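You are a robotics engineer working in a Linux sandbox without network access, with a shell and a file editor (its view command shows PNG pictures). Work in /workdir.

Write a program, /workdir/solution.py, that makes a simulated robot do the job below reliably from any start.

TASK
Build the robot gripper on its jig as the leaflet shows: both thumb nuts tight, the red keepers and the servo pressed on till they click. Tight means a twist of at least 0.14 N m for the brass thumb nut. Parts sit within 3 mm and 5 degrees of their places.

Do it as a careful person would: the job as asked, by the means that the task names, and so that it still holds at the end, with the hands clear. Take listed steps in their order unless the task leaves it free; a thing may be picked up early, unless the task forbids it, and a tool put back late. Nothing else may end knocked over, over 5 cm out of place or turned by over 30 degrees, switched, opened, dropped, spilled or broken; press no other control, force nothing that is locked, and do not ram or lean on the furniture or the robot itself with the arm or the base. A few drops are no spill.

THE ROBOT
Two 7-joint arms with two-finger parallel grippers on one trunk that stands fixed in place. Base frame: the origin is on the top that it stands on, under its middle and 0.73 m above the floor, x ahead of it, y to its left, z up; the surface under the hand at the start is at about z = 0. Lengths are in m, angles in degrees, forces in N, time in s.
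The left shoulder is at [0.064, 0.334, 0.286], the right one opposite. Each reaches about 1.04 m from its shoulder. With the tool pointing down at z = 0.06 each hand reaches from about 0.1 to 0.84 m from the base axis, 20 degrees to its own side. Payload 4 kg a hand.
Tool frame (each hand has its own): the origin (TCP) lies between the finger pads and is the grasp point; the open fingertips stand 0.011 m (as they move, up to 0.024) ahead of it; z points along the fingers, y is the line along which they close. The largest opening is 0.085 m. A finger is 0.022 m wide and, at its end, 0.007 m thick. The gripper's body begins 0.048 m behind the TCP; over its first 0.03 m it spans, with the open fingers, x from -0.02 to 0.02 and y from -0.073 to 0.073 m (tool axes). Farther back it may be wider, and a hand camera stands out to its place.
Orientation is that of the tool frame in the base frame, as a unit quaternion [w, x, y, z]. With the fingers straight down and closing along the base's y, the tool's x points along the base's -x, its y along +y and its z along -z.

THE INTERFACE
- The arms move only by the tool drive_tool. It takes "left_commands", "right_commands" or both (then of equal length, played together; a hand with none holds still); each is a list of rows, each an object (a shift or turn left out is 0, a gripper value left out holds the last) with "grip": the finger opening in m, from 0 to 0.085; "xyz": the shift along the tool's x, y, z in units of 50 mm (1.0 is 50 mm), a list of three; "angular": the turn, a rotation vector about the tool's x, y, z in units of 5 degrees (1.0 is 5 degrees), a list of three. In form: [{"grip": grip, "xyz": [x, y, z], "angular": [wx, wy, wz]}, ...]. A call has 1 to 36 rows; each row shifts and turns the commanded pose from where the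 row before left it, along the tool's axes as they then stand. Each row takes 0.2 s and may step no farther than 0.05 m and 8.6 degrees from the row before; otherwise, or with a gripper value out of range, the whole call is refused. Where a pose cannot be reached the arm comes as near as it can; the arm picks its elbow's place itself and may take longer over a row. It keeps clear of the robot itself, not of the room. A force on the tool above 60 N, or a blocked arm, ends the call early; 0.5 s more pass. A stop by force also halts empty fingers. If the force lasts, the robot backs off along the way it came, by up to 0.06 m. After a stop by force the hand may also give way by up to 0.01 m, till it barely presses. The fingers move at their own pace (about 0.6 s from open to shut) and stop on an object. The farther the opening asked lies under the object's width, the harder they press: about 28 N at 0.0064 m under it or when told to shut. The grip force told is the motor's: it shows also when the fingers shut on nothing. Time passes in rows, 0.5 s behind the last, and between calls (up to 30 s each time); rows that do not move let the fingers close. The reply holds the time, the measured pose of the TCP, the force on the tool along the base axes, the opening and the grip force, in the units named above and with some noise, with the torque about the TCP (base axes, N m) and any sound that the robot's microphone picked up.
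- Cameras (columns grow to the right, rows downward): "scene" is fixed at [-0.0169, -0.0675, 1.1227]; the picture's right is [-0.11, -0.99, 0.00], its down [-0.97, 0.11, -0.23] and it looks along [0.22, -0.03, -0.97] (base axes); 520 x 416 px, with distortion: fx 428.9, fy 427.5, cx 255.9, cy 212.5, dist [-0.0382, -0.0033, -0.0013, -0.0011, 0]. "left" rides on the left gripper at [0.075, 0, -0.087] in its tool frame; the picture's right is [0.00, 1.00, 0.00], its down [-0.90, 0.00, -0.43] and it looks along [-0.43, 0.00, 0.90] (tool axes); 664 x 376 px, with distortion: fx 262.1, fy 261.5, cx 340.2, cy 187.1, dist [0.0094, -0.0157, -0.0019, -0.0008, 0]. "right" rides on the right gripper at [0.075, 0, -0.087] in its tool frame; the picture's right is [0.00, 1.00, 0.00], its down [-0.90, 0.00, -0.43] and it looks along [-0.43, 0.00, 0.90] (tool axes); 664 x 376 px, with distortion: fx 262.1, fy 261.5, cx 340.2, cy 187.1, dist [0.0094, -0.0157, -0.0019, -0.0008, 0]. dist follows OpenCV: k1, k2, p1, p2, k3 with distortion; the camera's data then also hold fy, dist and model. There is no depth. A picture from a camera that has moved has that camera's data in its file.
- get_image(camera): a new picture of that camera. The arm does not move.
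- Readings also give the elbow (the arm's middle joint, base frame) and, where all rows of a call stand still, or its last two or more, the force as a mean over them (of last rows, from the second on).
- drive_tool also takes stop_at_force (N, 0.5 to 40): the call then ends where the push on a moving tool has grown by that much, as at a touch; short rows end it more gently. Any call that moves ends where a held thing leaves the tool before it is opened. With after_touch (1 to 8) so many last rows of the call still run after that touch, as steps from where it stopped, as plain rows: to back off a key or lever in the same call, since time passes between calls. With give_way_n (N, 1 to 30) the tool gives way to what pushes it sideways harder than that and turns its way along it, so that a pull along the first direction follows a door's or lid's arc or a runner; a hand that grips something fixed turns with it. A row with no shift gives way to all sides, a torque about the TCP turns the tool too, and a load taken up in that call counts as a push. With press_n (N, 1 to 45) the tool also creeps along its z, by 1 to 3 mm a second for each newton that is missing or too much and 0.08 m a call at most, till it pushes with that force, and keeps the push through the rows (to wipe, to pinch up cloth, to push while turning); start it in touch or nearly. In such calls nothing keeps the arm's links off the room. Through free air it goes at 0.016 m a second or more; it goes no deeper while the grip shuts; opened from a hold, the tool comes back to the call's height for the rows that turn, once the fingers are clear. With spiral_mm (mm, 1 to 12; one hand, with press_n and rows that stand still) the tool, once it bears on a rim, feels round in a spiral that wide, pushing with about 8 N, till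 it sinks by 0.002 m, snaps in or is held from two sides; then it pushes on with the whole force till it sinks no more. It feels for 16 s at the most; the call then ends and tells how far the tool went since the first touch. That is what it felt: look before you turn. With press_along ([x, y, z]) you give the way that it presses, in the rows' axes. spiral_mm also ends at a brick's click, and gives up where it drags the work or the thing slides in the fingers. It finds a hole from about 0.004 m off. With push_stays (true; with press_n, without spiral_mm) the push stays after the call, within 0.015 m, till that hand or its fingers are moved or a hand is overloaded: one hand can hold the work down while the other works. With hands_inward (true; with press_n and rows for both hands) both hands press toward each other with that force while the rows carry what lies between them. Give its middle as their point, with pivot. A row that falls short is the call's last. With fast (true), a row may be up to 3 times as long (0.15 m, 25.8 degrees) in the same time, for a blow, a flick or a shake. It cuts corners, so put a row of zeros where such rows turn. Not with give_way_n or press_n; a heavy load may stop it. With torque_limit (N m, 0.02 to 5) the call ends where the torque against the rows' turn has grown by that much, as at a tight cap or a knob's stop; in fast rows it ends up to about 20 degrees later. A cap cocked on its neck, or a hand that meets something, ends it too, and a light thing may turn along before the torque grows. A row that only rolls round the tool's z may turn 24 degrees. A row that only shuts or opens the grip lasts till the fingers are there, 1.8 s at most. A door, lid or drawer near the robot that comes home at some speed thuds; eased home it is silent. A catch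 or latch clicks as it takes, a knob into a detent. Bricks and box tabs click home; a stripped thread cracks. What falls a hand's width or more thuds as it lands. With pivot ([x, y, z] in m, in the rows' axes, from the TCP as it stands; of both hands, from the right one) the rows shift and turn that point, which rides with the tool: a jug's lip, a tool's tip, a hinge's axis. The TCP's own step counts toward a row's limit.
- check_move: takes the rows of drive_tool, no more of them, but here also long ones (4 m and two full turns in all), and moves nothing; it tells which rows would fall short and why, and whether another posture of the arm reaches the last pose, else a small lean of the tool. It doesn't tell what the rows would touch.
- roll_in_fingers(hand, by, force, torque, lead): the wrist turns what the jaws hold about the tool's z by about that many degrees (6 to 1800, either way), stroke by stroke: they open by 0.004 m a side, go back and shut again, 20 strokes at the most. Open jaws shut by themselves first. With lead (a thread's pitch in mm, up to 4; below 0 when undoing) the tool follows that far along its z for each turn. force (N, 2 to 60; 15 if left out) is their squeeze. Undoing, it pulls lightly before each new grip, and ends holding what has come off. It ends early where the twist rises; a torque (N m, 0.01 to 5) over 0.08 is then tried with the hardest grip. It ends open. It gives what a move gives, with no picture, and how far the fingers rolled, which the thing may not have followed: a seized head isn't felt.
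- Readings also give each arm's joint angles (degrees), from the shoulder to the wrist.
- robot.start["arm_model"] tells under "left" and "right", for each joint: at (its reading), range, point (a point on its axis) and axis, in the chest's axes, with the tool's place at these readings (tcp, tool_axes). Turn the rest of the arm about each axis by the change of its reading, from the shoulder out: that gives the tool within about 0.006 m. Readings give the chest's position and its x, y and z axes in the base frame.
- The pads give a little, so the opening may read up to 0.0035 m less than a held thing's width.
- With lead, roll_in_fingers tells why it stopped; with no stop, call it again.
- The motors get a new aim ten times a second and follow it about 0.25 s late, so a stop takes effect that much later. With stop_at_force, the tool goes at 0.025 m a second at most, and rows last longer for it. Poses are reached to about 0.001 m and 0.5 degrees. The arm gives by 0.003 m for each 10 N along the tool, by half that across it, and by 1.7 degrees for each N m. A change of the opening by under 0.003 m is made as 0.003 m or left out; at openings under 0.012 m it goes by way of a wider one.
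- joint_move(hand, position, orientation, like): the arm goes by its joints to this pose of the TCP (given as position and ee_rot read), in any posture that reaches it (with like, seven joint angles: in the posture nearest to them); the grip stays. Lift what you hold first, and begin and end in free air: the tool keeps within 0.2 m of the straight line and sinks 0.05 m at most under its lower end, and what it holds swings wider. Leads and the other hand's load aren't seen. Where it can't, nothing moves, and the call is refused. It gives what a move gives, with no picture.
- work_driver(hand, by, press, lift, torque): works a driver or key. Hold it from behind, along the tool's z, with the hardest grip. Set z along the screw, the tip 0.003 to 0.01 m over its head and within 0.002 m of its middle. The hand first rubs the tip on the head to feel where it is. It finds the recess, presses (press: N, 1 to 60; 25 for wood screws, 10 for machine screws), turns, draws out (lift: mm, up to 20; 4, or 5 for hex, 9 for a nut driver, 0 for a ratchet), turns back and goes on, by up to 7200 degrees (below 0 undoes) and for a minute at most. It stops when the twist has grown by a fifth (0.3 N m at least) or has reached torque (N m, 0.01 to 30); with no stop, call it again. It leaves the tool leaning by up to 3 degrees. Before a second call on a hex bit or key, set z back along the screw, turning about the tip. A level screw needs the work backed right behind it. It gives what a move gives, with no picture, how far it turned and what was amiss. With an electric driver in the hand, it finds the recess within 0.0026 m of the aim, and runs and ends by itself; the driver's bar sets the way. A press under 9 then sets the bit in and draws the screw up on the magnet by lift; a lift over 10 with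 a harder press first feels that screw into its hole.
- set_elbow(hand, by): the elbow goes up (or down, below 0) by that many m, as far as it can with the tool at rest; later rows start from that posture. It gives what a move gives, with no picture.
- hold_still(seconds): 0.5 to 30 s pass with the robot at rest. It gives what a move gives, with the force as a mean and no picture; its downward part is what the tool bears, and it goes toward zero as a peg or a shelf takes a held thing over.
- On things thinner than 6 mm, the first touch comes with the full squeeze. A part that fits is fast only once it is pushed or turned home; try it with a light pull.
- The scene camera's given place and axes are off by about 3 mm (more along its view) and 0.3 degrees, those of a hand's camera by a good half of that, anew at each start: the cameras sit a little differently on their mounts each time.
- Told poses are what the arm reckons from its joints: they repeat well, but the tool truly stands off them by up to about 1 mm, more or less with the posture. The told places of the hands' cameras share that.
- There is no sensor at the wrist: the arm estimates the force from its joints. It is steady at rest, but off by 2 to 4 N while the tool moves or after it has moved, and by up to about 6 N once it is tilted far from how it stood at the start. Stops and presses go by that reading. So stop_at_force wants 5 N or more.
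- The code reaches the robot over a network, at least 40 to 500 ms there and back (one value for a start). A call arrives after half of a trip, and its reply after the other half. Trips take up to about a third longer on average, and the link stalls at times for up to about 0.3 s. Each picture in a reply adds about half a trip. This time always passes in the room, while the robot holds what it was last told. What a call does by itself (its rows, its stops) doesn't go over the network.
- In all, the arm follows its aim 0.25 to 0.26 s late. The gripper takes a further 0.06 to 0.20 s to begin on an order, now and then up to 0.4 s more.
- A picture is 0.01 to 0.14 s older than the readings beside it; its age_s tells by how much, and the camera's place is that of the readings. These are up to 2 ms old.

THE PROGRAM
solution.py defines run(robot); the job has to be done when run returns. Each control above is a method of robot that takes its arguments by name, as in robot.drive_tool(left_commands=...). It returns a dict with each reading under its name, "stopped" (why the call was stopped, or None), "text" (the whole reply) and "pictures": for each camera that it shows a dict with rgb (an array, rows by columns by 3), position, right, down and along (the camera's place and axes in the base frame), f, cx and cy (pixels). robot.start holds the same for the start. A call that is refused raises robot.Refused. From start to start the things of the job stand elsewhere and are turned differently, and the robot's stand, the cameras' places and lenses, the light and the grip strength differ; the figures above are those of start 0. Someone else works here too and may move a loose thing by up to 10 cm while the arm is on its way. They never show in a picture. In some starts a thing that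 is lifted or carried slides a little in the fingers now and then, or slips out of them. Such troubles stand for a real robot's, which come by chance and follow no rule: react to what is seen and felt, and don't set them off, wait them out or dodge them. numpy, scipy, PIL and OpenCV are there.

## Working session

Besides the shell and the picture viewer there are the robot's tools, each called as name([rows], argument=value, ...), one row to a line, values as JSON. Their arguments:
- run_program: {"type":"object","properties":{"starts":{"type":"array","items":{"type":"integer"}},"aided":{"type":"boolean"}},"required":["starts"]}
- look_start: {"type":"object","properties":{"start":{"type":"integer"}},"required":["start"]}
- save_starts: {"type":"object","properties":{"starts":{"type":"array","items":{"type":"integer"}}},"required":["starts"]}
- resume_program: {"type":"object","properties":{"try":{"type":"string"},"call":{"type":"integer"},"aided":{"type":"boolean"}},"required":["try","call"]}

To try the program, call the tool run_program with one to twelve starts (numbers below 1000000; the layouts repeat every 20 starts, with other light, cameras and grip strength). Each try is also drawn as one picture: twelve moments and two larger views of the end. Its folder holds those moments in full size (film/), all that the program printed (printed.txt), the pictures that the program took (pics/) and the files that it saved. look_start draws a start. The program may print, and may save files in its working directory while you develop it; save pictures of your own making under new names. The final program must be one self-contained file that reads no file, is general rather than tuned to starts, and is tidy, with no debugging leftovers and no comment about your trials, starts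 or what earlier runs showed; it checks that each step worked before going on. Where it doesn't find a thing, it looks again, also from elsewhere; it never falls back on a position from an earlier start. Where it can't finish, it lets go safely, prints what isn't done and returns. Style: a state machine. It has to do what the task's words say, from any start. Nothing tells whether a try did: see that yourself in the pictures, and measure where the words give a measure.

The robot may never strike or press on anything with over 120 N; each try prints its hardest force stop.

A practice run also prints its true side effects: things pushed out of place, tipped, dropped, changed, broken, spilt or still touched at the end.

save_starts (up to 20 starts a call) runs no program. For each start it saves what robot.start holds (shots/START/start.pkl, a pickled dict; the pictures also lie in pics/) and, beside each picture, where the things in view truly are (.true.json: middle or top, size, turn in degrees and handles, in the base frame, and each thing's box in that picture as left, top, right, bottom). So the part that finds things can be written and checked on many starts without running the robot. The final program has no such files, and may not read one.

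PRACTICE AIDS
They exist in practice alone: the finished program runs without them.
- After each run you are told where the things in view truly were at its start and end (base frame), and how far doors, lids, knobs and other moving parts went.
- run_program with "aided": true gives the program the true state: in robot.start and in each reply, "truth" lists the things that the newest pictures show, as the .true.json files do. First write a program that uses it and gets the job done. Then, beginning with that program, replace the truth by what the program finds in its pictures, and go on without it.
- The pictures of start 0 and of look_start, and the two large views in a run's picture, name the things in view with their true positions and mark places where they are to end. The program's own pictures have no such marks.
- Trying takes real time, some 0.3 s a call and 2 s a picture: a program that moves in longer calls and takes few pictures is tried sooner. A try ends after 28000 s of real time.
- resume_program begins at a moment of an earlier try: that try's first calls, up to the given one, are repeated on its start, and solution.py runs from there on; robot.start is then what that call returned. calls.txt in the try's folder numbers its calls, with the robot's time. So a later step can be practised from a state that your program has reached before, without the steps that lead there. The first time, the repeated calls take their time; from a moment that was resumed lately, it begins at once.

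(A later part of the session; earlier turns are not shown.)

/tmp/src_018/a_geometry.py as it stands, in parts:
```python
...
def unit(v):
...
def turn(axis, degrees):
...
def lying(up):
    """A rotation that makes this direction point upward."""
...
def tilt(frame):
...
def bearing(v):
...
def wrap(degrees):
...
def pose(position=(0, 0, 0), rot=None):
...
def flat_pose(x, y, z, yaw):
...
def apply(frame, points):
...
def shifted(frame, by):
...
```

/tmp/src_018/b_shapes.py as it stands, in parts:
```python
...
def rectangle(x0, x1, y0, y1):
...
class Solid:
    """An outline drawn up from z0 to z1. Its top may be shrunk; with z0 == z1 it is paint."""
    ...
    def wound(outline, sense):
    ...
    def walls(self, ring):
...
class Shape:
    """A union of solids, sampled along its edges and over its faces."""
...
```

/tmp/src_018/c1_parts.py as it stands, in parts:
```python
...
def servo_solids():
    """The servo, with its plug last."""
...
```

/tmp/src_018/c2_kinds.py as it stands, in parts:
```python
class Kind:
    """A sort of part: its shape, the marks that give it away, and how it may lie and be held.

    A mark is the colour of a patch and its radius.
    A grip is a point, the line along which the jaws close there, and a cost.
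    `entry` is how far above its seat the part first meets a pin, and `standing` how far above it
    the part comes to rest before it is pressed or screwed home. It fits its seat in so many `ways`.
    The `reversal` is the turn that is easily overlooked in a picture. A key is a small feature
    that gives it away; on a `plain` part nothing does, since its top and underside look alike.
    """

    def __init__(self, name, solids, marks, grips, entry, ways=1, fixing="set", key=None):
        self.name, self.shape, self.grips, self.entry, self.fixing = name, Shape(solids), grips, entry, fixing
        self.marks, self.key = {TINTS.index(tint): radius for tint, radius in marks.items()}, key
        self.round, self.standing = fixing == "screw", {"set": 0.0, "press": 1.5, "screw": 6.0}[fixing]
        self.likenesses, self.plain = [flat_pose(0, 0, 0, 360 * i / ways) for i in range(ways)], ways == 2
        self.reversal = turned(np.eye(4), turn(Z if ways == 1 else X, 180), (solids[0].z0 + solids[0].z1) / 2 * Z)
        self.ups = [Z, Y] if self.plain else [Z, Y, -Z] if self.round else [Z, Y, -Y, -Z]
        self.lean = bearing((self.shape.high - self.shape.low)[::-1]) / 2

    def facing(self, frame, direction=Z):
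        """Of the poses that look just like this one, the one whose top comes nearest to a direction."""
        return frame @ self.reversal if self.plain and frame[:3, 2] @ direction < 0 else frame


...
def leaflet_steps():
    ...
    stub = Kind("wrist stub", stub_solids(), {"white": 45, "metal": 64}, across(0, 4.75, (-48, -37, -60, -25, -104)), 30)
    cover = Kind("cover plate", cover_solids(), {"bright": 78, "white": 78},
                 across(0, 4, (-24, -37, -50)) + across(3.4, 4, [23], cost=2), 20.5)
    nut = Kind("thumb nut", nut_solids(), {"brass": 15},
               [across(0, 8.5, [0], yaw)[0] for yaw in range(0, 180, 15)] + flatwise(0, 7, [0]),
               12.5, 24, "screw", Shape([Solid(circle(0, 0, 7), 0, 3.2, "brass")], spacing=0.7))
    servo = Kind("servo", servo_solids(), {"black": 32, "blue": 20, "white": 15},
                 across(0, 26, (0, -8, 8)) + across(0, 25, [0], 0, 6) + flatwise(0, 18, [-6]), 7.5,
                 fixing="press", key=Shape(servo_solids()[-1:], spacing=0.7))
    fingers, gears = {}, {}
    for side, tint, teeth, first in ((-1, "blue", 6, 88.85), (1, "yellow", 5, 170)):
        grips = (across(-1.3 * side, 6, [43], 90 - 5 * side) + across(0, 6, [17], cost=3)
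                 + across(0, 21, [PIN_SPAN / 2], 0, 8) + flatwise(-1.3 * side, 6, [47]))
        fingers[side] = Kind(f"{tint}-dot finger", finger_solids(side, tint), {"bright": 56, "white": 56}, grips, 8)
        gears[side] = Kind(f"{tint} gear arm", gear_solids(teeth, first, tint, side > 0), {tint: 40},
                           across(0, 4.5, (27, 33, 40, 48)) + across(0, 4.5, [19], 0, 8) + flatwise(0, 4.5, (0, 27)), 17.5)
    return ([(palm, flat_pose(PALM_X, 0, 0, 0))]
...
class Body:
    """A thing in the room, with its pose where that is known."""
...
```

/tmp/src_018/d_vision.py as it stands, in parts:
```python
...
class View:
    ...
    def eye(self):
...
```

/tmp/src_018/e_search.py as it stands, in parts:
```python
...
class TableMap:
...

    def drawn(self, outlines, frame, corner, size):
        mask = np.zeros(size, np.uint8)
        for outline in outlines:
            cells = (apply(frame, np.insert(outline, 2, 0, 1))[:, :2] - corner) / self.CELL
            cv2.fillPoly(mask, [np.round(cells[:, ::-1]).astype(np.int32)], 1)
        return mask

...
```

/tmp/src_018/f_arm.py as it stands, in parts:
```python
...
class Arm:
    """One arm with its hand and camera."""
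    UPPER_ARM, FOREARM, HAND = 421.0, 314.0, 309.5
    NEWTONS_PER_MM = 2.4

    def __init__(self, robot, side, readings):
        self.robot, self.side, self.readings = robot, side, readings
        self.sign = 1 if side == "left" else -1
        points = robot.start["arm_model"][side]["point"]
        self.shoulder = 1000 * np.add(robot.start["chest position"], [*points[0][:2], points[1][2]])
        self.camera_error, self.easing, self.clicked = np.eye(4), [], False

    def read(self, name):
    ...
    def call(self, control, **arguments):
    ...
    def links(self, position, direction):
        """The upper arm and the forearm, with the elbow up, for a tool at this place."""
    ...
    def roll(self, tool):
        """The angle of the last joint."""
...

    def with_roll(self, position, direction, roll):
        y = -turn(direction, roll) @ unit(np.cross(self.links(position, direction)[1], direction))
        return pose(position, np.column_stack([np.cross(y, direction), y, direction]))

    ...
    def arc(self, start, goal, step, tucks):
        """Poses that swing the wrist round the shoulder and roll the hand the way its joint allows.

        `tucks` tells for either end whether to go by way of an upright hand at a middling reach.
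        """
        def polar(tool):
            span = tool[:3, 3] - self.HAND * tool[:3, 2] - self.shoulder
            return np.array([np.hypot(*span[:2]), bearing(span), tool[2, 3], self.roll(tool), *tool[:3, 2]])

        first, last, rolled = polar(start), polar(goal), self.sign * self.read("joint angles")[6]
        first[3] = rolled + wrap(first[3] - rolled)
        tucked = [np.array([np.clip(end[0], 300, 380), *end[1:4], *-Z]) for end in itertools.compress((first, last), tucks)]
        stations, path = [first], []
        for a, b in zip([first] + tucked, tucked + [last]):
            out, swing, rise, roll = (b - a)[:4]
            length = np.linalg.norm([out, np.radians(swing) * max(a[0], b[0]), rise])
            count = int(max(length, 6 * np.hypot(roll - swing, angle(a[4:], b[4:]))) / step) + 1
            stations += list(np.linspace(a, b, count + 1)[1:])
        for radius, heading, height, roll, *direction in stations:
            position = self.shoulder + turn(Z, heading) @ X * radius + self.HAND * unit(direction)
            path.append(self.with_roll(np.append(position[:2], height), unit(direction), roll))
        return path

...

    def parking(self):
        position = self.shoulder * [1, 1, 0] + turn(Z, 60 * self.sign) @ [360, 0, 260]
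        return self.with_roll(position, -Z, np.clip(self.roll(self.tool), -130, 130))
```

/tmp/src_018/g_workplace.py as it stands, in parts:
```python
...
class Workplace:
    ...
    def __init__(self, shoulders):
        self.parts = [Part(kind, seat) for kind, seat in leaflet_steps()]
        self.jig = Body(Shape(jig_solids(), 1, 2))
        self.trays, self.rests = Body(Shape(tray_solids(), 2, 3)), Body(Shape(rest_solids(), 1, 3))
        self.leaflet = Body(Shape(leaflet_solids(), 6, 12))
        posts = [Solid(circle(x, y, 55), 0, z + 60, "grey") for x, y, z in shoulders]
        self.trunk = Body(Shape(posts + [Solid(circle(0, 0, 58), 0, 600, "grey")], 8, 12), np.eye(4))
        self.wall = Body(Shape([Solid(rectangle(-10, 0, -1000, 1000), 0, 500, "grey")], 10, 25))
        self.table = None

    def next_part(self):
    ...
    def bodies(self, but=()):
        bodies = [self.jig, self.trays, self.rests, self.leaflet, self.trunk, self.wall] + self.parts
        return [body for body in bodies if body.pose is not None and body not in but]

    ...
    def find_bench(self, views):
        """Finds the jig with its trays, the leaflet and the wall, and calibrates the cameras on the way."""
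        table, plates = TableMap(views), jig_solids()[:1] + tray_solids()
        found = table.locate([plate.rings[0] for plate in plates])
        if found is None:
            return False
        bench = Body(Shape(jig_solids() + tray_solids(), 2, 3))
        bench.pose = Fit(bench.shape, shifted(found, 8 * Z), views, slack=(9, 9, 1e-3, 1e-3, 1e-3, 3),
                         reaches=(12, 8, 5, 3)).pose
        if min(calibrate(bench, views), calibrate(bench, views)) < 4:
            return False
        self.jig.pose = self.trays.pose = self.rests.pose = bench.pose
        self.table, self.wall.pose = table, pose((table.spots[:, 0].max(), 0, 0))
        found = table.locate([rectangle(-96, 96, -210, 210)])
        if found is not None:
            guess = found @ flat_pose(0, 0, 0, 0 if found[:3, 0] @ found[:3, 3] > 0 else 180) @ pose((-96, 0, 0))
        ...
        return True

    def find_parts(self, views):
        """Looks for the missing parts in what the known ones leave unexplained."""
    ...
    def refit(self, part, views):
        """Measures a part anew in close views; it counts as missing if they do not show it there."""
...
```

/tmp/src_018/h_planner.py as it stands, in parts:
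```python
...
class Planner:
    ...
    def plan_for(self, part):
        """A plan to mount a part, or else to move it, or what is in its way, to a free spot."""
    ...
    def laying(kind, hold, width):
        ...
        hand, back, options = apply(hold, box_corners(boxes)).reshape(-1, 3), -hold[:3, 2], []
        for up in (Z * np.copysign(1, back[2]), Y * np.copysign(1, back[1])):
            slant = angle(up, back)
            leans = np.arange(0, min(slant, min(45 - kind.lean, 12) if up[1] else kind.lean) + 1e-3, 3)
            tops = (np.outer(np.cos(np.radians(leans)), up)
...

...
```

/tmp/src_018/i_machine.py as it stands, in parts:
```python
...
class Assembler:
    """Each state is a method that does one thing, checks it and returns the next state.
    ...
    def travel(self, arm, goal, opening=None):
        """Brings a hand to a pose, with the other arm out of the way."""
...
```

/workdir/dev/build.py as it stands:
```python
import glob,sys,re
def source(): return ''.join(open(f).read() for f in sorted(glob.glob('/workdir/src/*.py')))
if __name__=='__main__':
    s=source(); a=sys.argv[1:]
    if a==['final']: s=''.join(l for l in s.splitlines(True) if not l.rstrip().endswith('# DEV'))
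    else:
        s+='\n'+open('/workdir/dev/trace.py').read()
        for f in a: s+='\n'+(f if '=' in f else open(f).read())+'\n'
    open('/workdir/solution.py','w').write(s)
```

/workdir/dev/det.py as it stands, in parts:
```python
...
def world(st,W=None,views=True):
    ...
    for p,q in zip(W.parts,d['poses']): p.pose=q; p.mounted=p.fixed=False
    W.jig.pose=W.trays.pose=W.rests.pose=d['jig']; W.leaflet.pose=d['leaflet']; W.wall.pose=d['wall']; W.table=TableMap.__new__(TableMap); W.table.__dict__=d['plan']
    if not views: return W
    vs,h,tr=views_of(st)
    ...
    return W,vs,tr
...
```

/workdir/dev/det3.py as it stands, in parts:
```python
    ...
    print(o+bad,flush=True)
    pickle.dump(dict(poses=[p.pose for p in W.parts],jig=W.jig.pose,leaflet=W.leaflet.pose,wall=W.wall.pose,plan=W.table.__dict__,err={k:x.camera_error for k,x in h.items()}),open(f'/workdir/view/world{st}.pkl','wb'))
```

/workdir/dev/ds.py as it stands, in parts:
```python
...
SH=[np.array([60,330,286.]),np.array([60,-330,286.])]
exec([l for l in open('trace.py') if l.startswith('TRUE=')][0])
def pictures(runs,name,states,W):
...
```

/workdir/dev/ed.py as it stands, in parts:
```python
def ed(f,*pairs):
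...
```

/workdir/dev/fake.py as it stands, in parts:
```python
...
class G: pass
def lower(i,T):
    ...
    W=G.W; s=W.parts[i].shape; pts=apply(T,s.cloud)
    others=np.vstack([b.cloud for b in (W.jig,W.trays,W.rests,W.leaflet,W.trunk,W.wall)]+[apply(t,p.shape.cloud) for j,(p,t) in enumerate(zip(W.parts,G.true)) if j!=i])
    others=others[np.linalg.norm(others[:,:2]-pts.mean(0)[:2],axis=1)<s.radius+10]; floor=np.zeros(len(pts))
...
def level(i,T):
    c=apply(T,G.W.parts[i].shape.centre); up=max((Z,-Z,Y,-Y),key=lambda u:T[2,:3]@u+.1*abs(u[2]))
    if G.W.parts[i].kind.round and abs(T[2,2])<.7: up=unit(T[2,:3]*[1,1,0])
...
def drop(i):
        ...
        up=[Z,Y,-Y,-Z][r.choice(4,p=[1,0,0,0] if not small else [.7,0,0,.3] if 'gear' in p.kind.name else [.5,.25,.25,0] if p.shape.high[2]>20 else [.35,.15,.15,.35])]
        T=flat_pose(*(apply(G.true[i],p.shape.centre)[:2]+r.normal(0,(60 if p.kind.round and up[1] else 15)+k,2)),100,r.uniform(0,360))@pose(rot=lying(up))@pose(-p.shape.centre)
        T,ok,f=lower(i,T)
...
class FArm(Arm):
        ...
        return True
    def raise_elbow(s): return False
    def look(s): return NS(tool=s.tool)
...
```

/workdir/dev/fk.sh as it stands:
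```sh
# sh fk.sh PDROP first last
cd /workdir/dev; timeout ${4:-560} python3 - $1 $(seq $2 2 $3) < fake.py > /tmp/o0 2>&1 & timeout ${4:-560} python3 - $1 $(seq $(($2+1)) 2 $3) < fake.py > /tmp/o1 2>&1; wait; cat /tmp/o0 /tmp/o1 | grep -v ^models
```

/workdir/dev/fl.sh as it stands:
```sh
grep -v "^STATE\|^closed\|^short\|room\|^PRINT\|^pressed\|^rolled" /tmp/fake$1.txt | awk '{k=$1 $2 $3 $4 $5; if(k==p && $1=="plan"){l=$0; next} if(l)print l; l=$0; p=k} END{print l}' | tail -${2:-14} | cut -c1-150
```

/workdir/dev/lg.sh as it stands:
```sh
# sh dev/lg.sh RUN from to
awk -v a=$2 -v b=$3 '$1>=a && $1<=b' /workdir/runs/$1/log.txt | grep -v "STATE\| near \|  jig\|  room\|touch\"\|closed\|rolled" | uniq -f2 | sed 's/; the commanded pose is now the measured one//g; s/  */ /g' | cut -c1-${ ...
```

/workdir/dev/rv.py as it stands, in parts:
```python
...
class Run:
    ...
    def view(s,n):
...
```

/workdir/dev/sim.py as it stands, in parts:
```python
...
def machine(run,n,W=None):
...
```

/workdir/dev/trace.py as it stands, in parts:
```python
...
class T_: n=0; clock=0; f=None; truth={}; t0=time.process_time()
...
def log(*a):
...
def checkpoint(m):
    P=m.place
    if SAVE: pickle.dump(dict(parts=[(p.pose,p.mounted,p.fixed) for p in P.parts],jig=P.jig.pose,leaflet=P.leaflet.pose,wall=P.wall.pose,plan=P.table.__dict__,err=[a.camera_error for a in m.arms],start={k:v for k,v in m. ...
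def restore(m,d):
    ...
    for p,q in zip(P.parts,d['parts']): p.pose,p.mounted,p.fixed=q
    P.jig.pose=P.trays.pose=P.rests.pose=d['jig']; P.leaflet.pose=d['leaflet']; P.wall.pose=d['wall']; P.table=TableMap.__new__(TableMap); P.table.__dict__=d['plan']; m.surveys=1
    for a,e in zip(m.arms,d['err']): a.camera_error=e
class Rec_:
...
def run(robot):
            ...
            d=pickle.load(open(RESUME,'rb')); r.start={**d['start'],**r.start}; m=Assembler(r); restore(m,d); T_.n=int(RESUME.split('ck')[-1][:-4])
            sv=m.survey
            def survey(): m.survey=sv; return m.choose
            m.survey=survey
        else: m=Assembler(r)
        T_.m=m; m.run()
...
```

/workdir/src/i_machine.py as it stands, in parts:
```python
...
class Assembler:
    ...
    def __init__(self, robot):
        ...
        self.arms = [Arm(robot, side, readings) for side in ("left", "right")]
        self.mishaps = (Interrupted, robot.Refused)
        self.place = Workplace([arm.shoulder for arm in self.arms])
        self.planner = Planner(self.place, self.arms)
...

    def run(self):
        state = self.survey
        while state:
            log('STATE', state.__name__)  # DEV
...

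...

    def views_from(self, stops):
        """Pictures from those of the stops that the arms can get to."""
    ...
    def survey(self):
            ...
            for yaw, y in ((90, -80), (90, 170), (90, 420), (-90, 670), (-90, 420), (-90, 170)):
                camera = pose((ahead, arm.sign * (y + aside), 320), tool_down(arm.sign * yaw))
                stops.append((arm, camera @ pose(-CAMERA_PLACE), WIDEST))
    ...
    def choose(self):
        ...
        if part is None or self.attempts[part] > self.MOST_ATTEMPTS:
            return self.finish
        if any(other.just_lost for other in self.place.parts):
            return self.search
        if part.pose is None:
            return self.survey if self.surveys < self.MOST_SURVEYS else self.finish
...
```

```bash
cd /workdir/dev; cat ed.py; python3 - <<'E'
from ed import ed
ed('f_arm.py',
'''    def with_roll(self,''','''    def wound(self):
        """The present roll, counted on past half a turn where the last joint has gone there."""
        joint = self.sign * self.read("joint angles")[6]
        return joint + wrap(self.roll(self.tool) - joint)

    def with_roll(self,''',
'''        first, last, rolled = polar(start), polar(goal), self.sign * self.read("joint angles")[6]
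        first[3] = rolled + wrap(first[3] - rolled)
''','''        first, last = polar(start), polar(goal)
        first[3] = self.wound()
''',
'''    def parking(self):
        position = self.shoulder * [1, 1, 0] + turn(Z, 60 * self.sign) @ [360, 0, 260]
        return self.with_roll(position, -Z, np.clip(self.roll(self.tool), -130, 130))
''','''    def parking(self):
        position = self.shoulder * [1, 1, 0] + turn(Z, 56 * self.sign) @ [330, 0, 260]
        return self.with_roll(position, -Z, np.clip(self.wound(), -130, 130))

    def contorted(self):
        """Whether the shoulder or the wrist has flipped, or the elbow leans farther than the roll draws it."""
        tool, joints = self.tool, self.read("joint angles")
        upper, fore = self.links(tool[:3, 3], tool[:3, 2])
        axis, elbow = unit(upper + fore), 1000 * self.read("elbow") - self.shoulder
        lean = bearing((np.cross(axis, upper) @ np.cross(axis, elbow), np.cross(upper, elbow) @ axis))
        return (abs(joints[0] + self.sign * bearing(axis)) > 100 or joints[5] < 0
                or abs(lean + 0.3 * (self.wound() - self.sign * self.EASY_ROLL)) > 38)

    def poise(self, roll):
        """A pose high in free air, where the hand swings little as the arm changes its posture."""
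        direction = unit(X - 2 * Z)
        return self.with_roll(self.shoulder + (290, 0, 230) + self.HAND * direction, direction, roll)

    def straighten(self):
        """Goes from one poise to another, by the joints and into the posture with the elbow up."""
        goal = self.poise(self.sign * self.EASY_ROLL)
        self.call("joint_move", hand=self.side, position=(goal[:3, 3] / 1000).tolist(),
                  orientation=np.roll(Rotation.from_matrix(goal[:3, :3]).as_quat(), 1).tolist(),
                  like=[0, 5, 0, 120, 0, 28, self.EASY_ROLL])
''',
'''    NEWTONS_PER_MM = 2.4
''','''    NEWTONS_PER_MM, EASY_ROLL = 2.4, 60
''')
ed('g_workplace.py',
'''        self.wall = Body(Shape([Solid(rectangle(-10, 0, -1000, 1000), 0, 500, "grey")], 10, 25))
        self.table = None
''','''        self.table, self.walls = None, Body(None)
''',
'self.trunk, self.wall]','self.trunk, self.walls]',
'''        self.table, self.wall.pose = table, pose((table.spots[:, 0].max(), 0, 0))
''','''        self.table, self.walls = table, table.walls()
''')
ed('e_search.py',
'''    def drawn(self,''','''    def walls(self):
        """The bounds of the space over the table: its far edge, and a hand's width past its ends."""
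        far, right, left = self.spots[:, 0].max(), self.spots[:, 1].min() - 130, self.spots[:, 1].max() + 130
        outlines = [rectangle(far - 10, far, right, left)] + [rectangle(-250, far, y, y + 10) for y in (right - 10, left)]
        return Body(Shape([Solid(outline, 0, 600, "grey") for outline in outlines], 10, 25), np.eye(4))

    def drawn(self,''')
ed('c2_kinds.py',
'ways=1, fixing="set", key=None):','ways=1, fixing="set", key=None, boxy=False):',
'''        self.ups = [Z, Y] if self.plain else [Z, Y, -Z] if self.round else [Z, Y, -Y, -Z]
''','''        self.axes = [Z, Y, X] if boxy else [Z, Y]
        self.ups = self.axes + ([] if self.plain else [-Z] if self.round else [-axis for axis in self.axes])
''',
'''since its top and underside look alike.
''','''since its top and underside look alike.
    A `boxy` part can also stand on its ends.
''',
'''key=Shape(servo_solids()[-1:], spacing=0.7))''','''key=Shape(servo_solids()[-1:], spacing=0.7), boxy=True)''')
ed('h_planner.py',
'''        for up in (Z * np.copysign(1, back[2]), Y * np.copysign(1, back[1])):
''','''        for up in (axis * np.copysign(1, axis @ back) for axis in kind.axes):
''',
'''min(45 - kind.lean, 12) if up[1] else kind.lean)''','''kind.lean if up[2] else min(45 - kind.lean, 12))''')
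ed('i_machine.py',
'''        state = self.survey
        while''','''        state = self.choose
        while''',
'''    def views_from(self, stops):''','''    def straighten(self, arm):
        """Takes an empty hand up into free air and gives its arm the posture that all plans reckon with."""
        with contextlib.suppress(*self.refusals):
            log('STRAIGHTEN', arm.side, arm.read('joint angles'))  # DEV
            self.travel(arm, arm.poise(np.copysign(110, arm.wound())))
            arm.straighten()
            log('  now', arm.read('joint angles'), arm.contorted())  # DEV

    def views_from(self, stops):''',
'''        self.mishaps = (Interrupted, robot.Refused)
''','''        self.mishaps, self.refusals = (Interrupted, robot.Refused), (NoWay, robot.Refused)
''',
'''arm.sign * (y + aside), 320)''','''arm.sign * min(y + aside, 670), 320)''',
'''            return self.finish
        if any(other.just_lost''','''            return self.finish
        for arm in filter(Arm.contorted, self.arms):
            self.straighten(arm)
        if any(other.just_lost''')
E
sed -i "s/; W.wall.pose=d\['wall'\]; W.table=TableMap.__new__(TableMap); W.table.__dict__=d\['plan'\]/; W.table=TableMap.__new__(TableMap); W.table.__dict__=d['plan']; W.walls=W.table.walls()/" det.py rv.py
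sed -i "s/wall=W.wall.pose,//" det3.py; sed -i "s/W.trunk,W.wall)/W.trunk,W.walls)/; s/    def raise_elbow(s): return False/    def raise_elbow(s): return False\n    def contorted(s): return False/" fake.py
sed -i "s/wall=P.wall.pose,//; s/; P.wall.pose=d\['wall'\]//; s/P.table.__dict__=d\['plan'\];/P.table.__dict__=d['plan']; P.walls=P.table.walls();/; s/    if SAVE: pickle.dump(dict(parts/    if SAVE and P.table: pickle.dump(dict(parts/" trace.py
python3 - <<'E'
import re
s=open('trace.py').read()
s=s.replace("""            sv=m.survey
            def survey(): m.survey=sv; return m.choose
            m.survey=survey
""","")
open('trace.py','w').write(s)
E
sed -n 1,200p ../src/b_shapes.py | grep -n "class Shape" -A60 | head -110
```

```text
def ed(f,*pairs):
    p='/workdir/src/'+f if '/' not in f else f; s=open(p).read()
    for a,b in zip(pairs[::2],pairs[1::2]):
        assert s.count(a)==1,(f,s.count(a),a[:70])
        s=s.replace(a,b)
    open(p,'w').write(s)
124:class Shape:
125-    """A union of solids, sampled along its edges and over its faces."""
126-
127-    def __init__(self, solids, cell=0.5, spacing=1.5):
128-        self.solids, self.cell, self.spacing = solids, cell, spacing
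129-        self.edges = np.vstack([solid.edges() for solid in solids])
130-        self.corners = self.edges[:, 0]
131-        self.low, self.high = self.corners.min(0), self.corners.max(0)
132-        self.centre = (self.low + self.high) / 2
133-        self.radius = np.linalg.norm(self.corners - self.centre, axis=1).max()
134-        self.fill_voxels()
135-        self.sample_edges()
136-        self.sample_faces()
137-
138-    def fill_voxels(self):
139-        self.origin = self.low - self.cell
140-        self.voxels = np.zeros(np.ceil((self.high - self.low) / self.cell).astype(int) + 3, bool)
141-        for solid in self.solids:
142-            ends = (solid.edges()[:, 0] - self.origin) / self.cell
143-            (x0, y0, z0), (x1, y1, z1) = ends.min(0).astype(int), ends.max(0).astype(int) + 1
144-            for x in range(x0, x1, 40):
145-                block = np.s_[x:min(x + 40, x1), y0:y1, z0:z1]
146-                cells = np.mgrid[block]
147-                points = self.origin + (cells.reshape(3, -1).T + 0.5) * self.cell
148-                self.voxels[block] |= solid.contains(points).reshape(cells.shape[1:])
149-
150-    def sample_edges(self):
151-        owner = np.concatenate([[i] * len(solid.edges()) for i, solid in enumerate(self.solids)])
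152-        spans = self.edges[:, 1] - self.edges[:, 0]
153-        lengths = np.linalg.norm(spans, axis=1)
154-        counts = np.ceil(lengths / self.spacing).astype(int)
155-        edge = np.repeat(np.arange(len(counts)), counts)
156-        share = np.concatenate([(np.arange(n) + 0.5) / max(n, 1) for n in counts])
157-        points = self.edges[edge, 0] + share[:, None] * spans[edge]
158-        first, second = self.edges[edge, 2], self.edges[edge, 3]
159-        paint = np.array([solid.z0 == solid.z1 for solid in self.solids])[owner[edge]]
160-        tints = np.array([TINTS.index(solid.tint) for solid in self.solids])[owner[edge]]
161-        buried = self.contains(points + 0.4 * unit(first + second))
162-        flush = self.contains(points + 0.4 * second - 0.2 * first)
163-        behind, square = points + 0.2 * first - 0.5 * second, np.sum(first * second, 1) < 0.3
164-        joint = square & np.any([solid.contains(behind) & ((tints == TINTS.index(solid.tint)) | (first[:, 2] < 0))
165-                                 for solid in self.solids], axis=0)
166-        keep = np.flatnonzero(paint | ~(buried | flush | joint))
167-        keep = np.random.default_rng(0).permutation(keep)
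168-        self.edge, self.share = edge[keep], share[keep]
169-        self.points, self.first, self.second = points[keep], first[keep], second[keep]
170-        self.steps = spans[self.edge] / counts[self.edge, None]
171-        self.paint, self.tint = paint[keep], tints[keep]
172-        self.sharp = np.sum(self.first * self.second, 1) < 0.8
173-        self.line = np.array([solid.line for solid in self.solids])[owner[self.edge]]
174-
175-    def sample_faces(self):
176-        faces = [(*solid.surface(self.spacing), solid.tint) for solid in self.solids if solid.z1 > solid.z0]
177-        points, normals = np.vstack([face[0] for face in faces]), np.vstack([face[1] for face in faces])
178-        tints = np.concatenate([[TINTS.index(tint)] * len(spots) for spots, _, tint in faces]).astype(int)
179-        for solid in self.solids:
180-            if solid.z1 == solid.z0 and not solid.line:
181-                local = apply(inverse(solid.frame), points)
182-                tints[solid.covers(local[:, :2]) & (np.abs(local[:, 2] - solid.z1) < 0.01)] = TINTS.index(solid.tint)
183-        keep = np.random.default_rng(0).permutation(np.flatnonzero(~self.contains(points + 0.3 * normals)))
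184-        self.face_points, self.face_normals, self.face_tint = points[keep], normals[keep], tints[keep]
```

```bash
cd /workdir/dev; cat > t_post.py <<'E'
def run(robot):
    r=Rec_(robot); m=Assembler(r)
    def show(a,w): print(w,a.side,round(T_.clock),np.round(a.tool[:3,3]),a.read('joint angles').round().astype(int).tolist(),a.contorted())
    for a in m.arms:
        show(a,'start')
        if a.contorted(): m.straighten(a); show(a,'straight')
    for a,sg in zip(m.arms,(1,-1)):
        m.travel(a,a.poise(0))
        g=a.poise(sg*60)
        try: a.call('joint_move',hand=a.side,position=(g[:3,3]/1000).tolist(),orientation=np.roll(Rotation.from_matrix(g[:3,:3]).as_quat(),1).tolist(),like=[-40*sg,20,-40*sg,120,-150*sg,-35,a.sign*sg*-110])
        except r.Refused as e: print('refused',e)
        show(a,'flip')
        try: m.travel(a,a.with_roll(np.array([330,a.sign*200,100.]),-Z,np.clip(a.wound(),-150,150)))
        except Interrupted as e: print(e)
        show(a,'down')
        m.straighten(a); show(a,'straight')
E
cd ..; python3 dev/build.py dev/t_post.py; cd dev; sh fk.sh 0 0 3
```

```text
0 OK  grasps 20 drops 0 troubles 0 noplan 0 nofollow 0 reject 0 54s
2 OK  grasps 16 drops 0 troubles 0 noplan 0 nofollow 0 reject 0 27s
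1 OK  grasps 22 drops 0 troubles 0 noplan 0 nofollow 0 reject 0 77s
3 OK  grasps 19 drops 0 troubles 0 noplan 0 nofollow 0 reject 0 42s
```

run_program(starts=[30,15,35], aided=true)

```text
start 30: the program ran to its end; ended at 81 s after 25 calls; force stops 0; side effects: none; picture: runs/019_start30/film.png
truly, at the start (base frame, m): white palm plate middle [0.247, 0.468, 0.033], turned 78.0 degrees; yellow-dot gripper finger middle [0.26, 0.326, 0.014], turned 10.0 degrees; yellow gear arm middle [0.34, -0.19, 0.016], turned -54.0 degrees; orange link middle [0.24, -0.204, 0.01], turned -86.0 degrees; blue-dot gripper finger middle [0.483, 0.49, 0.017], turned 97.0 degrees; blue gear arm middle [0.31, -0.073, 0.017], turned -129.0 degrees; orange link middle [0.282, -0.193, 0.009], turned -91.0 degrees; aluminium wrist stub middle [0.283, 0.159, 0.018], turned 109.0 degrees; white cover plate middle [0.207, 0.25, 0.017], turned 96.0 degrees; red pin keeper middle [0.22, -0.275, 0.017], turned 0.0 degrees; red pin keeper middle [0.27, -0.275, 0.017], turned 0.0 degrees; brass thumb nut middle [0.48, -0.139, 0.007], turned -121.0 degrees; brass thumb nut middle [0.212, -0.32, 0.007], turned 23.0 degrees; black servo middle [0.253, 0.069, 0.027], turned -76.0 degrees; leaflet middle [0.58, 0.149, 0.133], turned -91.0 degrees
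truly, at the end (base frame, m): white palm plate middle [0.247, 0.468, 0.033], turned 78.0 degrees; yellow-dot gripper finger middle [0.26, 0.326, 0.014], turned 10.0 degrees; yellow gear arm middle [0.34, -0.19, 0.016], turned -54.0 degrees; orange link middle [0.24, -0.204, 0.01], turned -86.0 degrees; blue-dot gripper finger middle [0.483, 0.49, 0.017], turned 97.0 degrees; blue gear arm middle [0.31, -0.073, 0.017], turned -129.0 degrees; orange link middle [0.282, -0.193, 0.009], turned -91.0 degrees; aluminium wrist stub middle [0.283, 0.159, 0.018], turned 109.0 degrees; white cover plate middle [0.207, 0.25, 0.017], turned 96.0 degrees; red pin keeper middle [0.22, -0.275, 0.017], turned 0.0 degrees; red pin keeper middle [0.27, -0.275, 0.017], turned 0.0 degrees; brass thumb nut middle [0.48, -0.139, 0.007], turned -121.0 degrees; brass thumb nut middle [0.212, -0.32, 0.007], turned 23.0 degrees; black servo middle [0.253, 0.069, 0.027], turned -76.0 degrees
start left 0 [452.  87. 329.] [18, 22, -22, 76, 8, 83, 141] False
start right 0 [ 406. -362.  296.] [113, -41, 77, 103, 39, 88, 139] True
straight right 14 [ 488. -330.  238.] [1, 5, 2, 122, -1, 26, 61] False
flip left 33 [488. 330. 239.] [-37, 8, -40, 120, -166, -27, -133] True
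down left 39 [330. 200. 100.] [-23, 41, -71, 129, -126, -50, -28] True
straight left 48 [488. 330. 239.] [-5, 5, -5, 122, 0, 26, 60] False
flip right 65 [ 488. -330.  239.] [47, 6, 52, 123, 166, -27, -105] True
down right 69 [ 329. -201.  100.] [53, 22, 36, 131, 157, -33, -94] True
straight right 81 [ 488. -330.  239.] [4, 5, 5, 122, -1, 27, 61] False

start 15: the program ran to its end; ended at 81 s after 25 calls; force stops 0; side effects: none; picture: runs/019_start15/film.png
truly, at the start (base frame, m): white palm plate middle [0.278, 0.393, 0.033], turned -95.0 degrees; yellow-dot gripper finger middle [0.316, 0.123, 0.023], turned -127.0 degrees; yellow gear arm middle [0.236, -0.094, 0.014], turned -169.0 degrees; orange link middle [0.283, -0.253, 0.009], turned -90.0 degrees; blue-dot gripper finger middle [0.398, 0.476, 0.025], turned -73.0 degrees; blue gear arm middle [0.362, -0.13, 0.017], turned -139.0 degrees; orange link middle [0.379, -0.242, 0.009], turned -119.0 degrees; aluminium wrist stub middle [0.41, 0.266, 0.01], turned -94.0 degrees; white cover plate middle [0.237, 0.484, 0.017], turned 92.0 degrees; red pin keeper middle [0.27, -0.325, 0.017], turned 0.0 degrees; red pin keeper middle [0.352, -0.32, 0.009], turned -3.0 degrees; brass thumb nut middle [0.229, -0.014, 0.007], turned 136.0 degrees; brass thumb nut middle [0.426, -0.252, 0.011], turned -78.0 degrees; black servo middle [0.179, -0.352, 0.019], turned -81.0 degrees; leaflet middle [0.62, 0.05, 0.133], turned -87.0 degrees
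truly, at the end (base frame, m): white palm plate middle [0.278, 0.393, 0.033], turned -95.0 degrees; yellow-dot gripper finger middle [0.313, 0.085, 0.023], turned -129.0 degrees; orange link middle [0.283, -0.253, 0.009], turned -90.0 degrees; blue-dot gripper finger middle [0.398, 0.476, 0.025], turned -73.0 degrees; blue gear arm middle [0.362, -0.13, 0.017], turned -139.0 degrees; orange link middle [0.379, -0.242, 0.009], turned -119.0 degrees; aluminium wrist stub middle [0.41, 0.266, 0.01], turned -94.0 degrees; white cover plate middle [0.237, 0.484, 0.017], turned 92.0 degrees; red pin keeper middle [0.27, -0.325, 0.017], turned 0.0 degrees; red pin keeper middle [0.352, -0.32, 0.009], turned -3.0 degrees; brass thumb nut middle [0.229, -0.014, 0.007], turned 136.0 degrees; brass thumb nut middle [0.426, -0.252, 0.011], turned -78.0 degrees; black servo middle [0.179, -0.352, 0.019], turned -81.0 degrees; leaflet middle [0.62, 0.05, 0.133], turned -87.0 degrees
start left 0 [451.  88. 292.] [14, 24, -27, 82, 11, 77, 139] False
start right 0 [ 380. -260.  347.] [122, -30, 75, 98, 29, 90, 131] True
straight right 14 [ 488. -330.  239.] [1, 5, 2, 122, -1, 26, 62] False
flip left 32 [489. 330. 239.] [-35, 8, -38, 120, -167, -27, -132] True
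down left 38 [330. 199.  99.] [-22, 41, -71, 129, -126, -50, -29] True
straight left 47 [489. 330. 239.] [-2, 5, -2, 122, 0, 26, 60] False
flip right 66 [ 489. -330.  239.] [47, 6, 52, 123, 166, -27, -105] True
down right 69 [ 329. -200.  100.] [54, 22, 35, 131, 157, -33, -95] True
straight right 81 [ 489. -330.  239.] [1, 5, 2, 122, 0, 27, 60] False

start 35: the program ran to its end; ended at 67 s after 20 calls; force stops 0; side effects: none; picture: runs/019_start35/film.png
truly, at the start (base frame, m): white palm plate middle [0.278, 0.393, 0.033], turned -95.0 degrees; yellow-dot gripper finger middle [0.316, 0.123, 0.023], turned -127.0 degrees; yellow gear arm middle [0.236, -0.094, 0.014], turned -169.0 degrees; orange link middle [0.283, -0.253, 0.009], turned -90.0 degrees; blue-dot gripper finger middle [0.398, 0.476, 0.025], turned -73.0 degrees; blue gear arm middle [0.362, -0.13, 0.017], turned -139.0 degrees; orange link middle [0.378, -0.242, 0.009], turned -119.0 degrees; aluminium wrist stub middle [0.41, 0.266, 0.01], turned -94.0 degrees; white cover plate middle [0.237, 0.484, 0.017], turned 92.0 degrees; red pin keeper middle [0.27, -0.325, 0.017], turned 0.0 degrees; red pin keeper middle [0.352, -0.32, 0.009], turned -3.0 degrees; brass thumb nut middle [0.229, -0.014, 0.007], turned 136.0 degrees; brass thumb nut middle [0.426, -0.252, 0.011], turned -78.0 degrees; leaflet middle [0.62, 0.05, 0.133], turned -87.0 degrees
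truly, at the end (base frame, m): white palm plate middle [0.278, 0.393, 0.033], turned -95.0 degrees; yellow-dot gripper finger middle [0.316, 0.123, 0.023], turned -127.0 degrees; yellow gear arm middle [0.236, -0.094, 0.014], turned -169.0 degrees; orange link middle [0.283, -0.253, 0.009], turned -90.0 degrees; blue-dot gripper finger middle [0.398, 0.476, 0.025], turned -73.0 degrees; blue gear arm middle [0.362, -0.13, 0.017], turned -139.0 degrees; orange link middle [0.378, -0.242, 0.009], turned -119.0 degrees; aluminium wrist stub middle [0.41, 0.266, 0.01], turned -94.0 degrees; white cover plate middle [0.237, 0.484, 0.017], turned 92.0 degrees; red pin keeper middle [0.27, -0.325, 0.017], turned 0.0 degrees; red pin keeper middle [0.352, -0.32, 0.009], turned -3.0 degrees; brass thumb nut middle [0.229, -0.014, 0.007], turned 136.0 degrees; brass thumb nut middle [0.426, -0.252, 0.011], turned -78.0 degrees; black servo middle [0.178, -0.352, 0.019], turned -81.0 degrees; leaflet middle [0.62, 0.05, 0.133], turned -87.0 degrees
start left 0 [451.  88. 289.] [13, 24, -29, 82, 12, 76, 138] False
start right 0 [ 449. -305.  247.] [-46, 44, -89, 100, 44, 82, 130] False
flip left 20 [488. 330. 239.] [-35, 8, -39, 121, -167, -27, -132] True
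down left 26 [330. 201. 100.] [-23, 41, -71, 129, -126, -50, -28] True
straight left 36 [488. 330. 239.] [-5, 5, -5, 122, 1, 26, 59] False
flip right 51 [ 488. -330.  239.] [47, 6, 52, 123, 166, -27, -106] True
down right 54 [ 329. -200.  101.] [53, 22, 35, 131, 157, -33, -95] True
straight right 67 [ 488. -330.  239.] [-7, 6, -7, 122, 1, 26, 60] False
```

```bash
cd /workdir; sh dev/lg.sh 018_start20 525 560 200; cd dev; python3 - <<'E'
from sim import *
R,m=machine('018_start20',560); W=m.place
p=W.parts[-1]
for pics in ([n for n in R.pics if 543<n<553],[n for n in R.pics if 552<n<560]):
    vs=[R.view(n) for n in pics]; print(pics,[t for t in vs[-1].truth if 'servo' in t['name']])
    p.former=pose((600,-350,20)); p.pose=None
    t=time.time(); W.find_parts(vs); print(p.pose is not None and (p.centre,p.pose[2,:3],p.score),time.time()-t)
    if p.pose is not None:
        W.refit(p,vs); print(p.centre,p.pose[2,:3],p.score)
        pl=m.planner.plan_for(p); print(pl and (pl.arm.side,pl.cost,pl.hold[:3,2],pl.width,tilt(pl.target),pl.target[:3,3]))
E
```

```text
528 1204s inspect thumb nut 0.69 [-0.16 -0.15 0.04] [-0.37 -0.91 0. ] (true-est [-0.6 -1.2 -1.5] tilt 0)
528 1204s plan servo right move cost 6.37 w 19.80 31.80 hold [ 3.5 0. 19.7] [-0.45 0. -0.89] at [ 600. -325. 46.] roll 109 to [ 547. -443. 45.] 61
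534 1213s part servo ([ 609.6 -319.5 20.4] tilt 8.07) score 0.67 (true-est [-1.6 -0.5 -1.4] tilt 7)
534 1213s plan servo right move cost 5.50 w 19.80 31.80 hold [ 3.4 0. 19.6] [-0.47 0. -0.88] at [ 600. -326. 47.] roll 109 to [ 547. -443. 44.] 56
538 1221s held 0.60 d [-0.79 -0.88 0.19] rot [-0.4 -0.72 -0.12] open 20.10
541 1226s ! drive_tool {'stopped': 'stopped in row 8 (right hand): the held thing left the tool', 'stopped in row 8 (right hand)': 'the held thing left the tool'}
541 1226s TROUBLE stopped in row 8 (right hand): the held thing left the tool
552 1238s part servo ([ 625.5 -360.3 26.1] tilt 176.18) score 0.38 (true-est [-2.5 -2.7 -1.1] tilt 99)
552 1238s plan servo right move cost 52.38 w 51.61 63.61 hold [-4.2 -0.3 24.7] [-0.26 -0.35 0.9 ] at [ 621. -355. 37.] roll -75 to [ 561. -445. 24.] -146
559 1260s part servo None score 0.19 [([0.623, -0.363, 0.025], 99)]
models 1.0498273372650146
[546, 549, 552] [{'name': 'black servo', 'centre': [0.623, -0.363, 0.025], 'size': [0.053, 0.02, 0.039], 'yaw': -147.0, 'tilt': 99, 'foot_top_z': [-0.004, 0.055]}]
(array([ 624.63, -360.91,   24.45]), array([ 0.98,  0.  , -0.19]), np.float64(0.5813123361614339)) 18.031754970550537
[ 624.64 -360.9    24.44] [ 0.98  0.   -0.19] 0.5811534279433388
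('right', np.float64(32.81744242321804), array([-0.98, -0.  ,  0.19]), np.float64(19.800000000000004), 90.0, array([ 545.67, -444.28,   26.8 ]))
[556, 559] [{'name': 'black servo', 'centre': [0.623, -0.363, 0.025], 'size': [0.053, 0.02, 0.039], 'yaw': -147.0, 'tilt': 99, 'foot_top_z': [-0.004, 0.055]}]
(array([ 623.82, -362.44,   27.16]), array([ 0.99, -0.01, -0.16]), np.float64(0.5750116843731811)) 9.950987577438354
[ 623.85 -362.49   27.08] [ 0.99 -0.01 -0.16] 0.584875470315514
('right', np.float64(33.486549874412326), array([-0.99, -0.  ,  0.16]), np.float64(19.800000000000004), 90.0, array([ 545.67, -444.28,   26.8 ]))
```

```bash
cd /workdir/dev; python3 - <<'E'
from ed import ed
ed('/workdir/dev/fake.py',"up=max((Z,-Z,Y,-Y),key","up=max([s*a for a in G.W.parts[i].kind.axes for s in(1,-1)],key",
"        T=flat_pose(*(apply(G.true[i]","        if len(p.kind.axes)>2: up=p.kind.ups[r.integers(6)]\n        T=flat_pose(*(apply(G.true[i]")
E
python3 - <<'E'
from sim import *
R,m=machine('018_start20',560); W=m.place
p=W.parts[-1]; rng=np.random.default_rng(0)
for up in (X,-X,Y,-Y,-Z):
  for yaw in (0,50,130,200,290):
    u=unit(up+(-0.2*Z if up[0] else 0)); T=flat_pose(500,-450,0,yaw)@pose(rot=lying(u))@pose(-p.shape.centre); p.pose=shifted(T,-apply(T,p.shape.corners)[:,2].min()*Z)
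    t=time.time(); pl=m.planner.plan_for(p); print(up,yaw,pl and (pl.arm.side,round(pl.cost,1),pl.hold[:3,2].round(2),round(pl.width),pl.target[2,:3].round(2)),round(time.time()-t,1))
E
sh fl.sh 42 12
```

```text
models 1.7096836566925049
[1. 0. 0.] 0 ('right', np.float64(13.3), array([-0.95, -0.  , -0.32]), 20, array([0.21, 0.  , 0.98])) 2.2
[1. 0. 0.] 50 ('right', np.float64(11.9), array([-0.78, -0.  , -0.63]), 20, array([0., 0., 1.])) 2.7
[1. 0. 0.] 130 ('right', np.float64(13.2), array([-0.95, -0.  , -0.32]), 20, array([0.21, 0.  , 0.98])) 2.3
[1. 0. 0.] 200 ('right', np.float64(13.7), array([-0.99,  0.  , -0.15]), 20, array([ 0.21, -0.  ,  0.98])) 2.0
[1. 0. 0.] 290 ('right', np.float64(11.1), array([-0.78, -0.  , -0.63]), 20, array([0., 0., 1.])) 2.1
[-1. -0. -0.] 0 ('right', np.float64(14.0), array([ 0.99, -0.  , -0.15]), 20, array([-0.21,  0.  ,  0.98])) 2.4
[-1. -0. -0.] 50 ('right', np.float64(13.6), array([ 0.99, -0.  , -0.15]), 20, array([-0.21,  0.  ,  0.98])) 2.4
[-1. -0. -0.] 130 ('right', np.float64(11.7), array([ 0.78,  0.  , -0.63]), 20, array([0., 0., 1.])) 2.3
[-1. -0. -0.] 200 ('right', np.float64(11.9), array([ 0.78,  0.  , -0.63]), 20, array([0., 0., 1.])) 2.9
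[-1. -0. -0.] 290 ('right', np.float64(12.7), array([ 0.88,  0.  , -0.48]), 20, array([-0.1 , -0.  ,  0.99])) 2.2
[0. 1. 0.] 0 ('right', np.float64(16.6), array([ 0.  , -0.5 , -0.87]), 43, array([0., 0., 1.])) 2.0
[0. 1. 0.] 50 ('right', np.float64(18.0), array([ 0.  , -0.87, -0.5 ]), 43, array([0.  , 0.05, 1.  ])) 1.7
[0. 1. 0.] 130 ('right', np.float64(17.2), array([ 0.  , -0.94, -0.34]), 43, array([0.  , 0.21, 0.98])) 1.7
[0. 1. 0.] 200 ('right', np.float64(16.9), array([ 0.  , -0.94, -0.34]), 43, array([0.  , 0.21, 0.98])) 1.8
[0. 1. 0.] 290 ('right', np.float64(18.6), array([ 0.  , -0.87, -0.5 ]), 43, array([0.  , 0.05, 1.  ])) 1.8
[-0. -1. -0.] 0 ('right', np.float64(16.9), array([ 0.  ,  0.87, -0.5 ]), 43, array([ 0.  , -0.05,  1.  ])) 1.6
[-0. -1. -0.] 50 ('right', np.float64(18.1), array([ 0.  ,  0.87, -0.5 ]), 43, array([ 0.  , -0.05,  1.  ])) 1.6
[-0. -1. -0.] 130 ('right', np.float64(18.5), array([ 0.  ,  0.94, -0.34]), 43, array([ 0.  , -0.21,  0.98])) 1.5
[-0. -1. -0.] 200 ('right', np.float64(18.6), array([ 0.  ,  0.94, -0.34]), 43, array([ 0.  , -0.21,  0.98])) 1.6
[-0. -1. -0.] 290 ('right', np.float64(17.4), array([ 0.  ,  0.94, -0.34]), 43, array([ 0.  , -0.21,  0.98])) 2.7
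[-0. -0. -1.] 0 ('right', np.float64(41.5), array([0.5 , 0.  , 0.87]), 20, array([-1.  , -0.  , -0.05])) 3.1
[-0. -0. -1.] 50 ('right', np.float64(39.6), array([0.77, 0.  , 0.64]), 20, array([-1.,  0.,  0.])) 2.2
[-0. -0. -1.] 130 ('right', np.float64(40.2), array([-0.64, -0.  ,  0.77]), 20, array([1., 0., 0.])) 2.3
[-0. -0. -1.] 200 ('right', np.float64(39.8), array([-0.77, -0.  ,  0.64]), 20, array([1., 0., 0.])) 2.5
[-0. -0. -1.] 290 ('right', np.float64(39.3), array([0.77, 0.  , 0.64]), 20, array([-1.,  0.,  0.])) 2.4
    for extra, depth, play in self.bite(hold, part.pose, here, 4, 3) if least + effort < limit else ():
                              ^^^^^^^^^^^^^^^^^^^^^^^^^^^^^^^^^^^^^^^^^^^^^^^^^^^^^^^^^^^^^^^^^^^^^^^^
  File "/tmp/sol_src.py", line 1550, in bite
                      ~~~~~~~~~^^^^^^^^^^^^^^^^^^^^
               ~~~~~~~~^^^^^^^^^^^^^^^^^^^^^^^^^^^^^^^^^^^^^^^^^^^^^^^^
    x, y, z = apply(inverse(tool), cloud).T
                    ~~~~~~~^^^^^^
  File "/tmp/sol_src.py", line 74, in inverse
    def inverse(frame):
    
  File "<stdin>", line 4, in h_
TimeoutError
```

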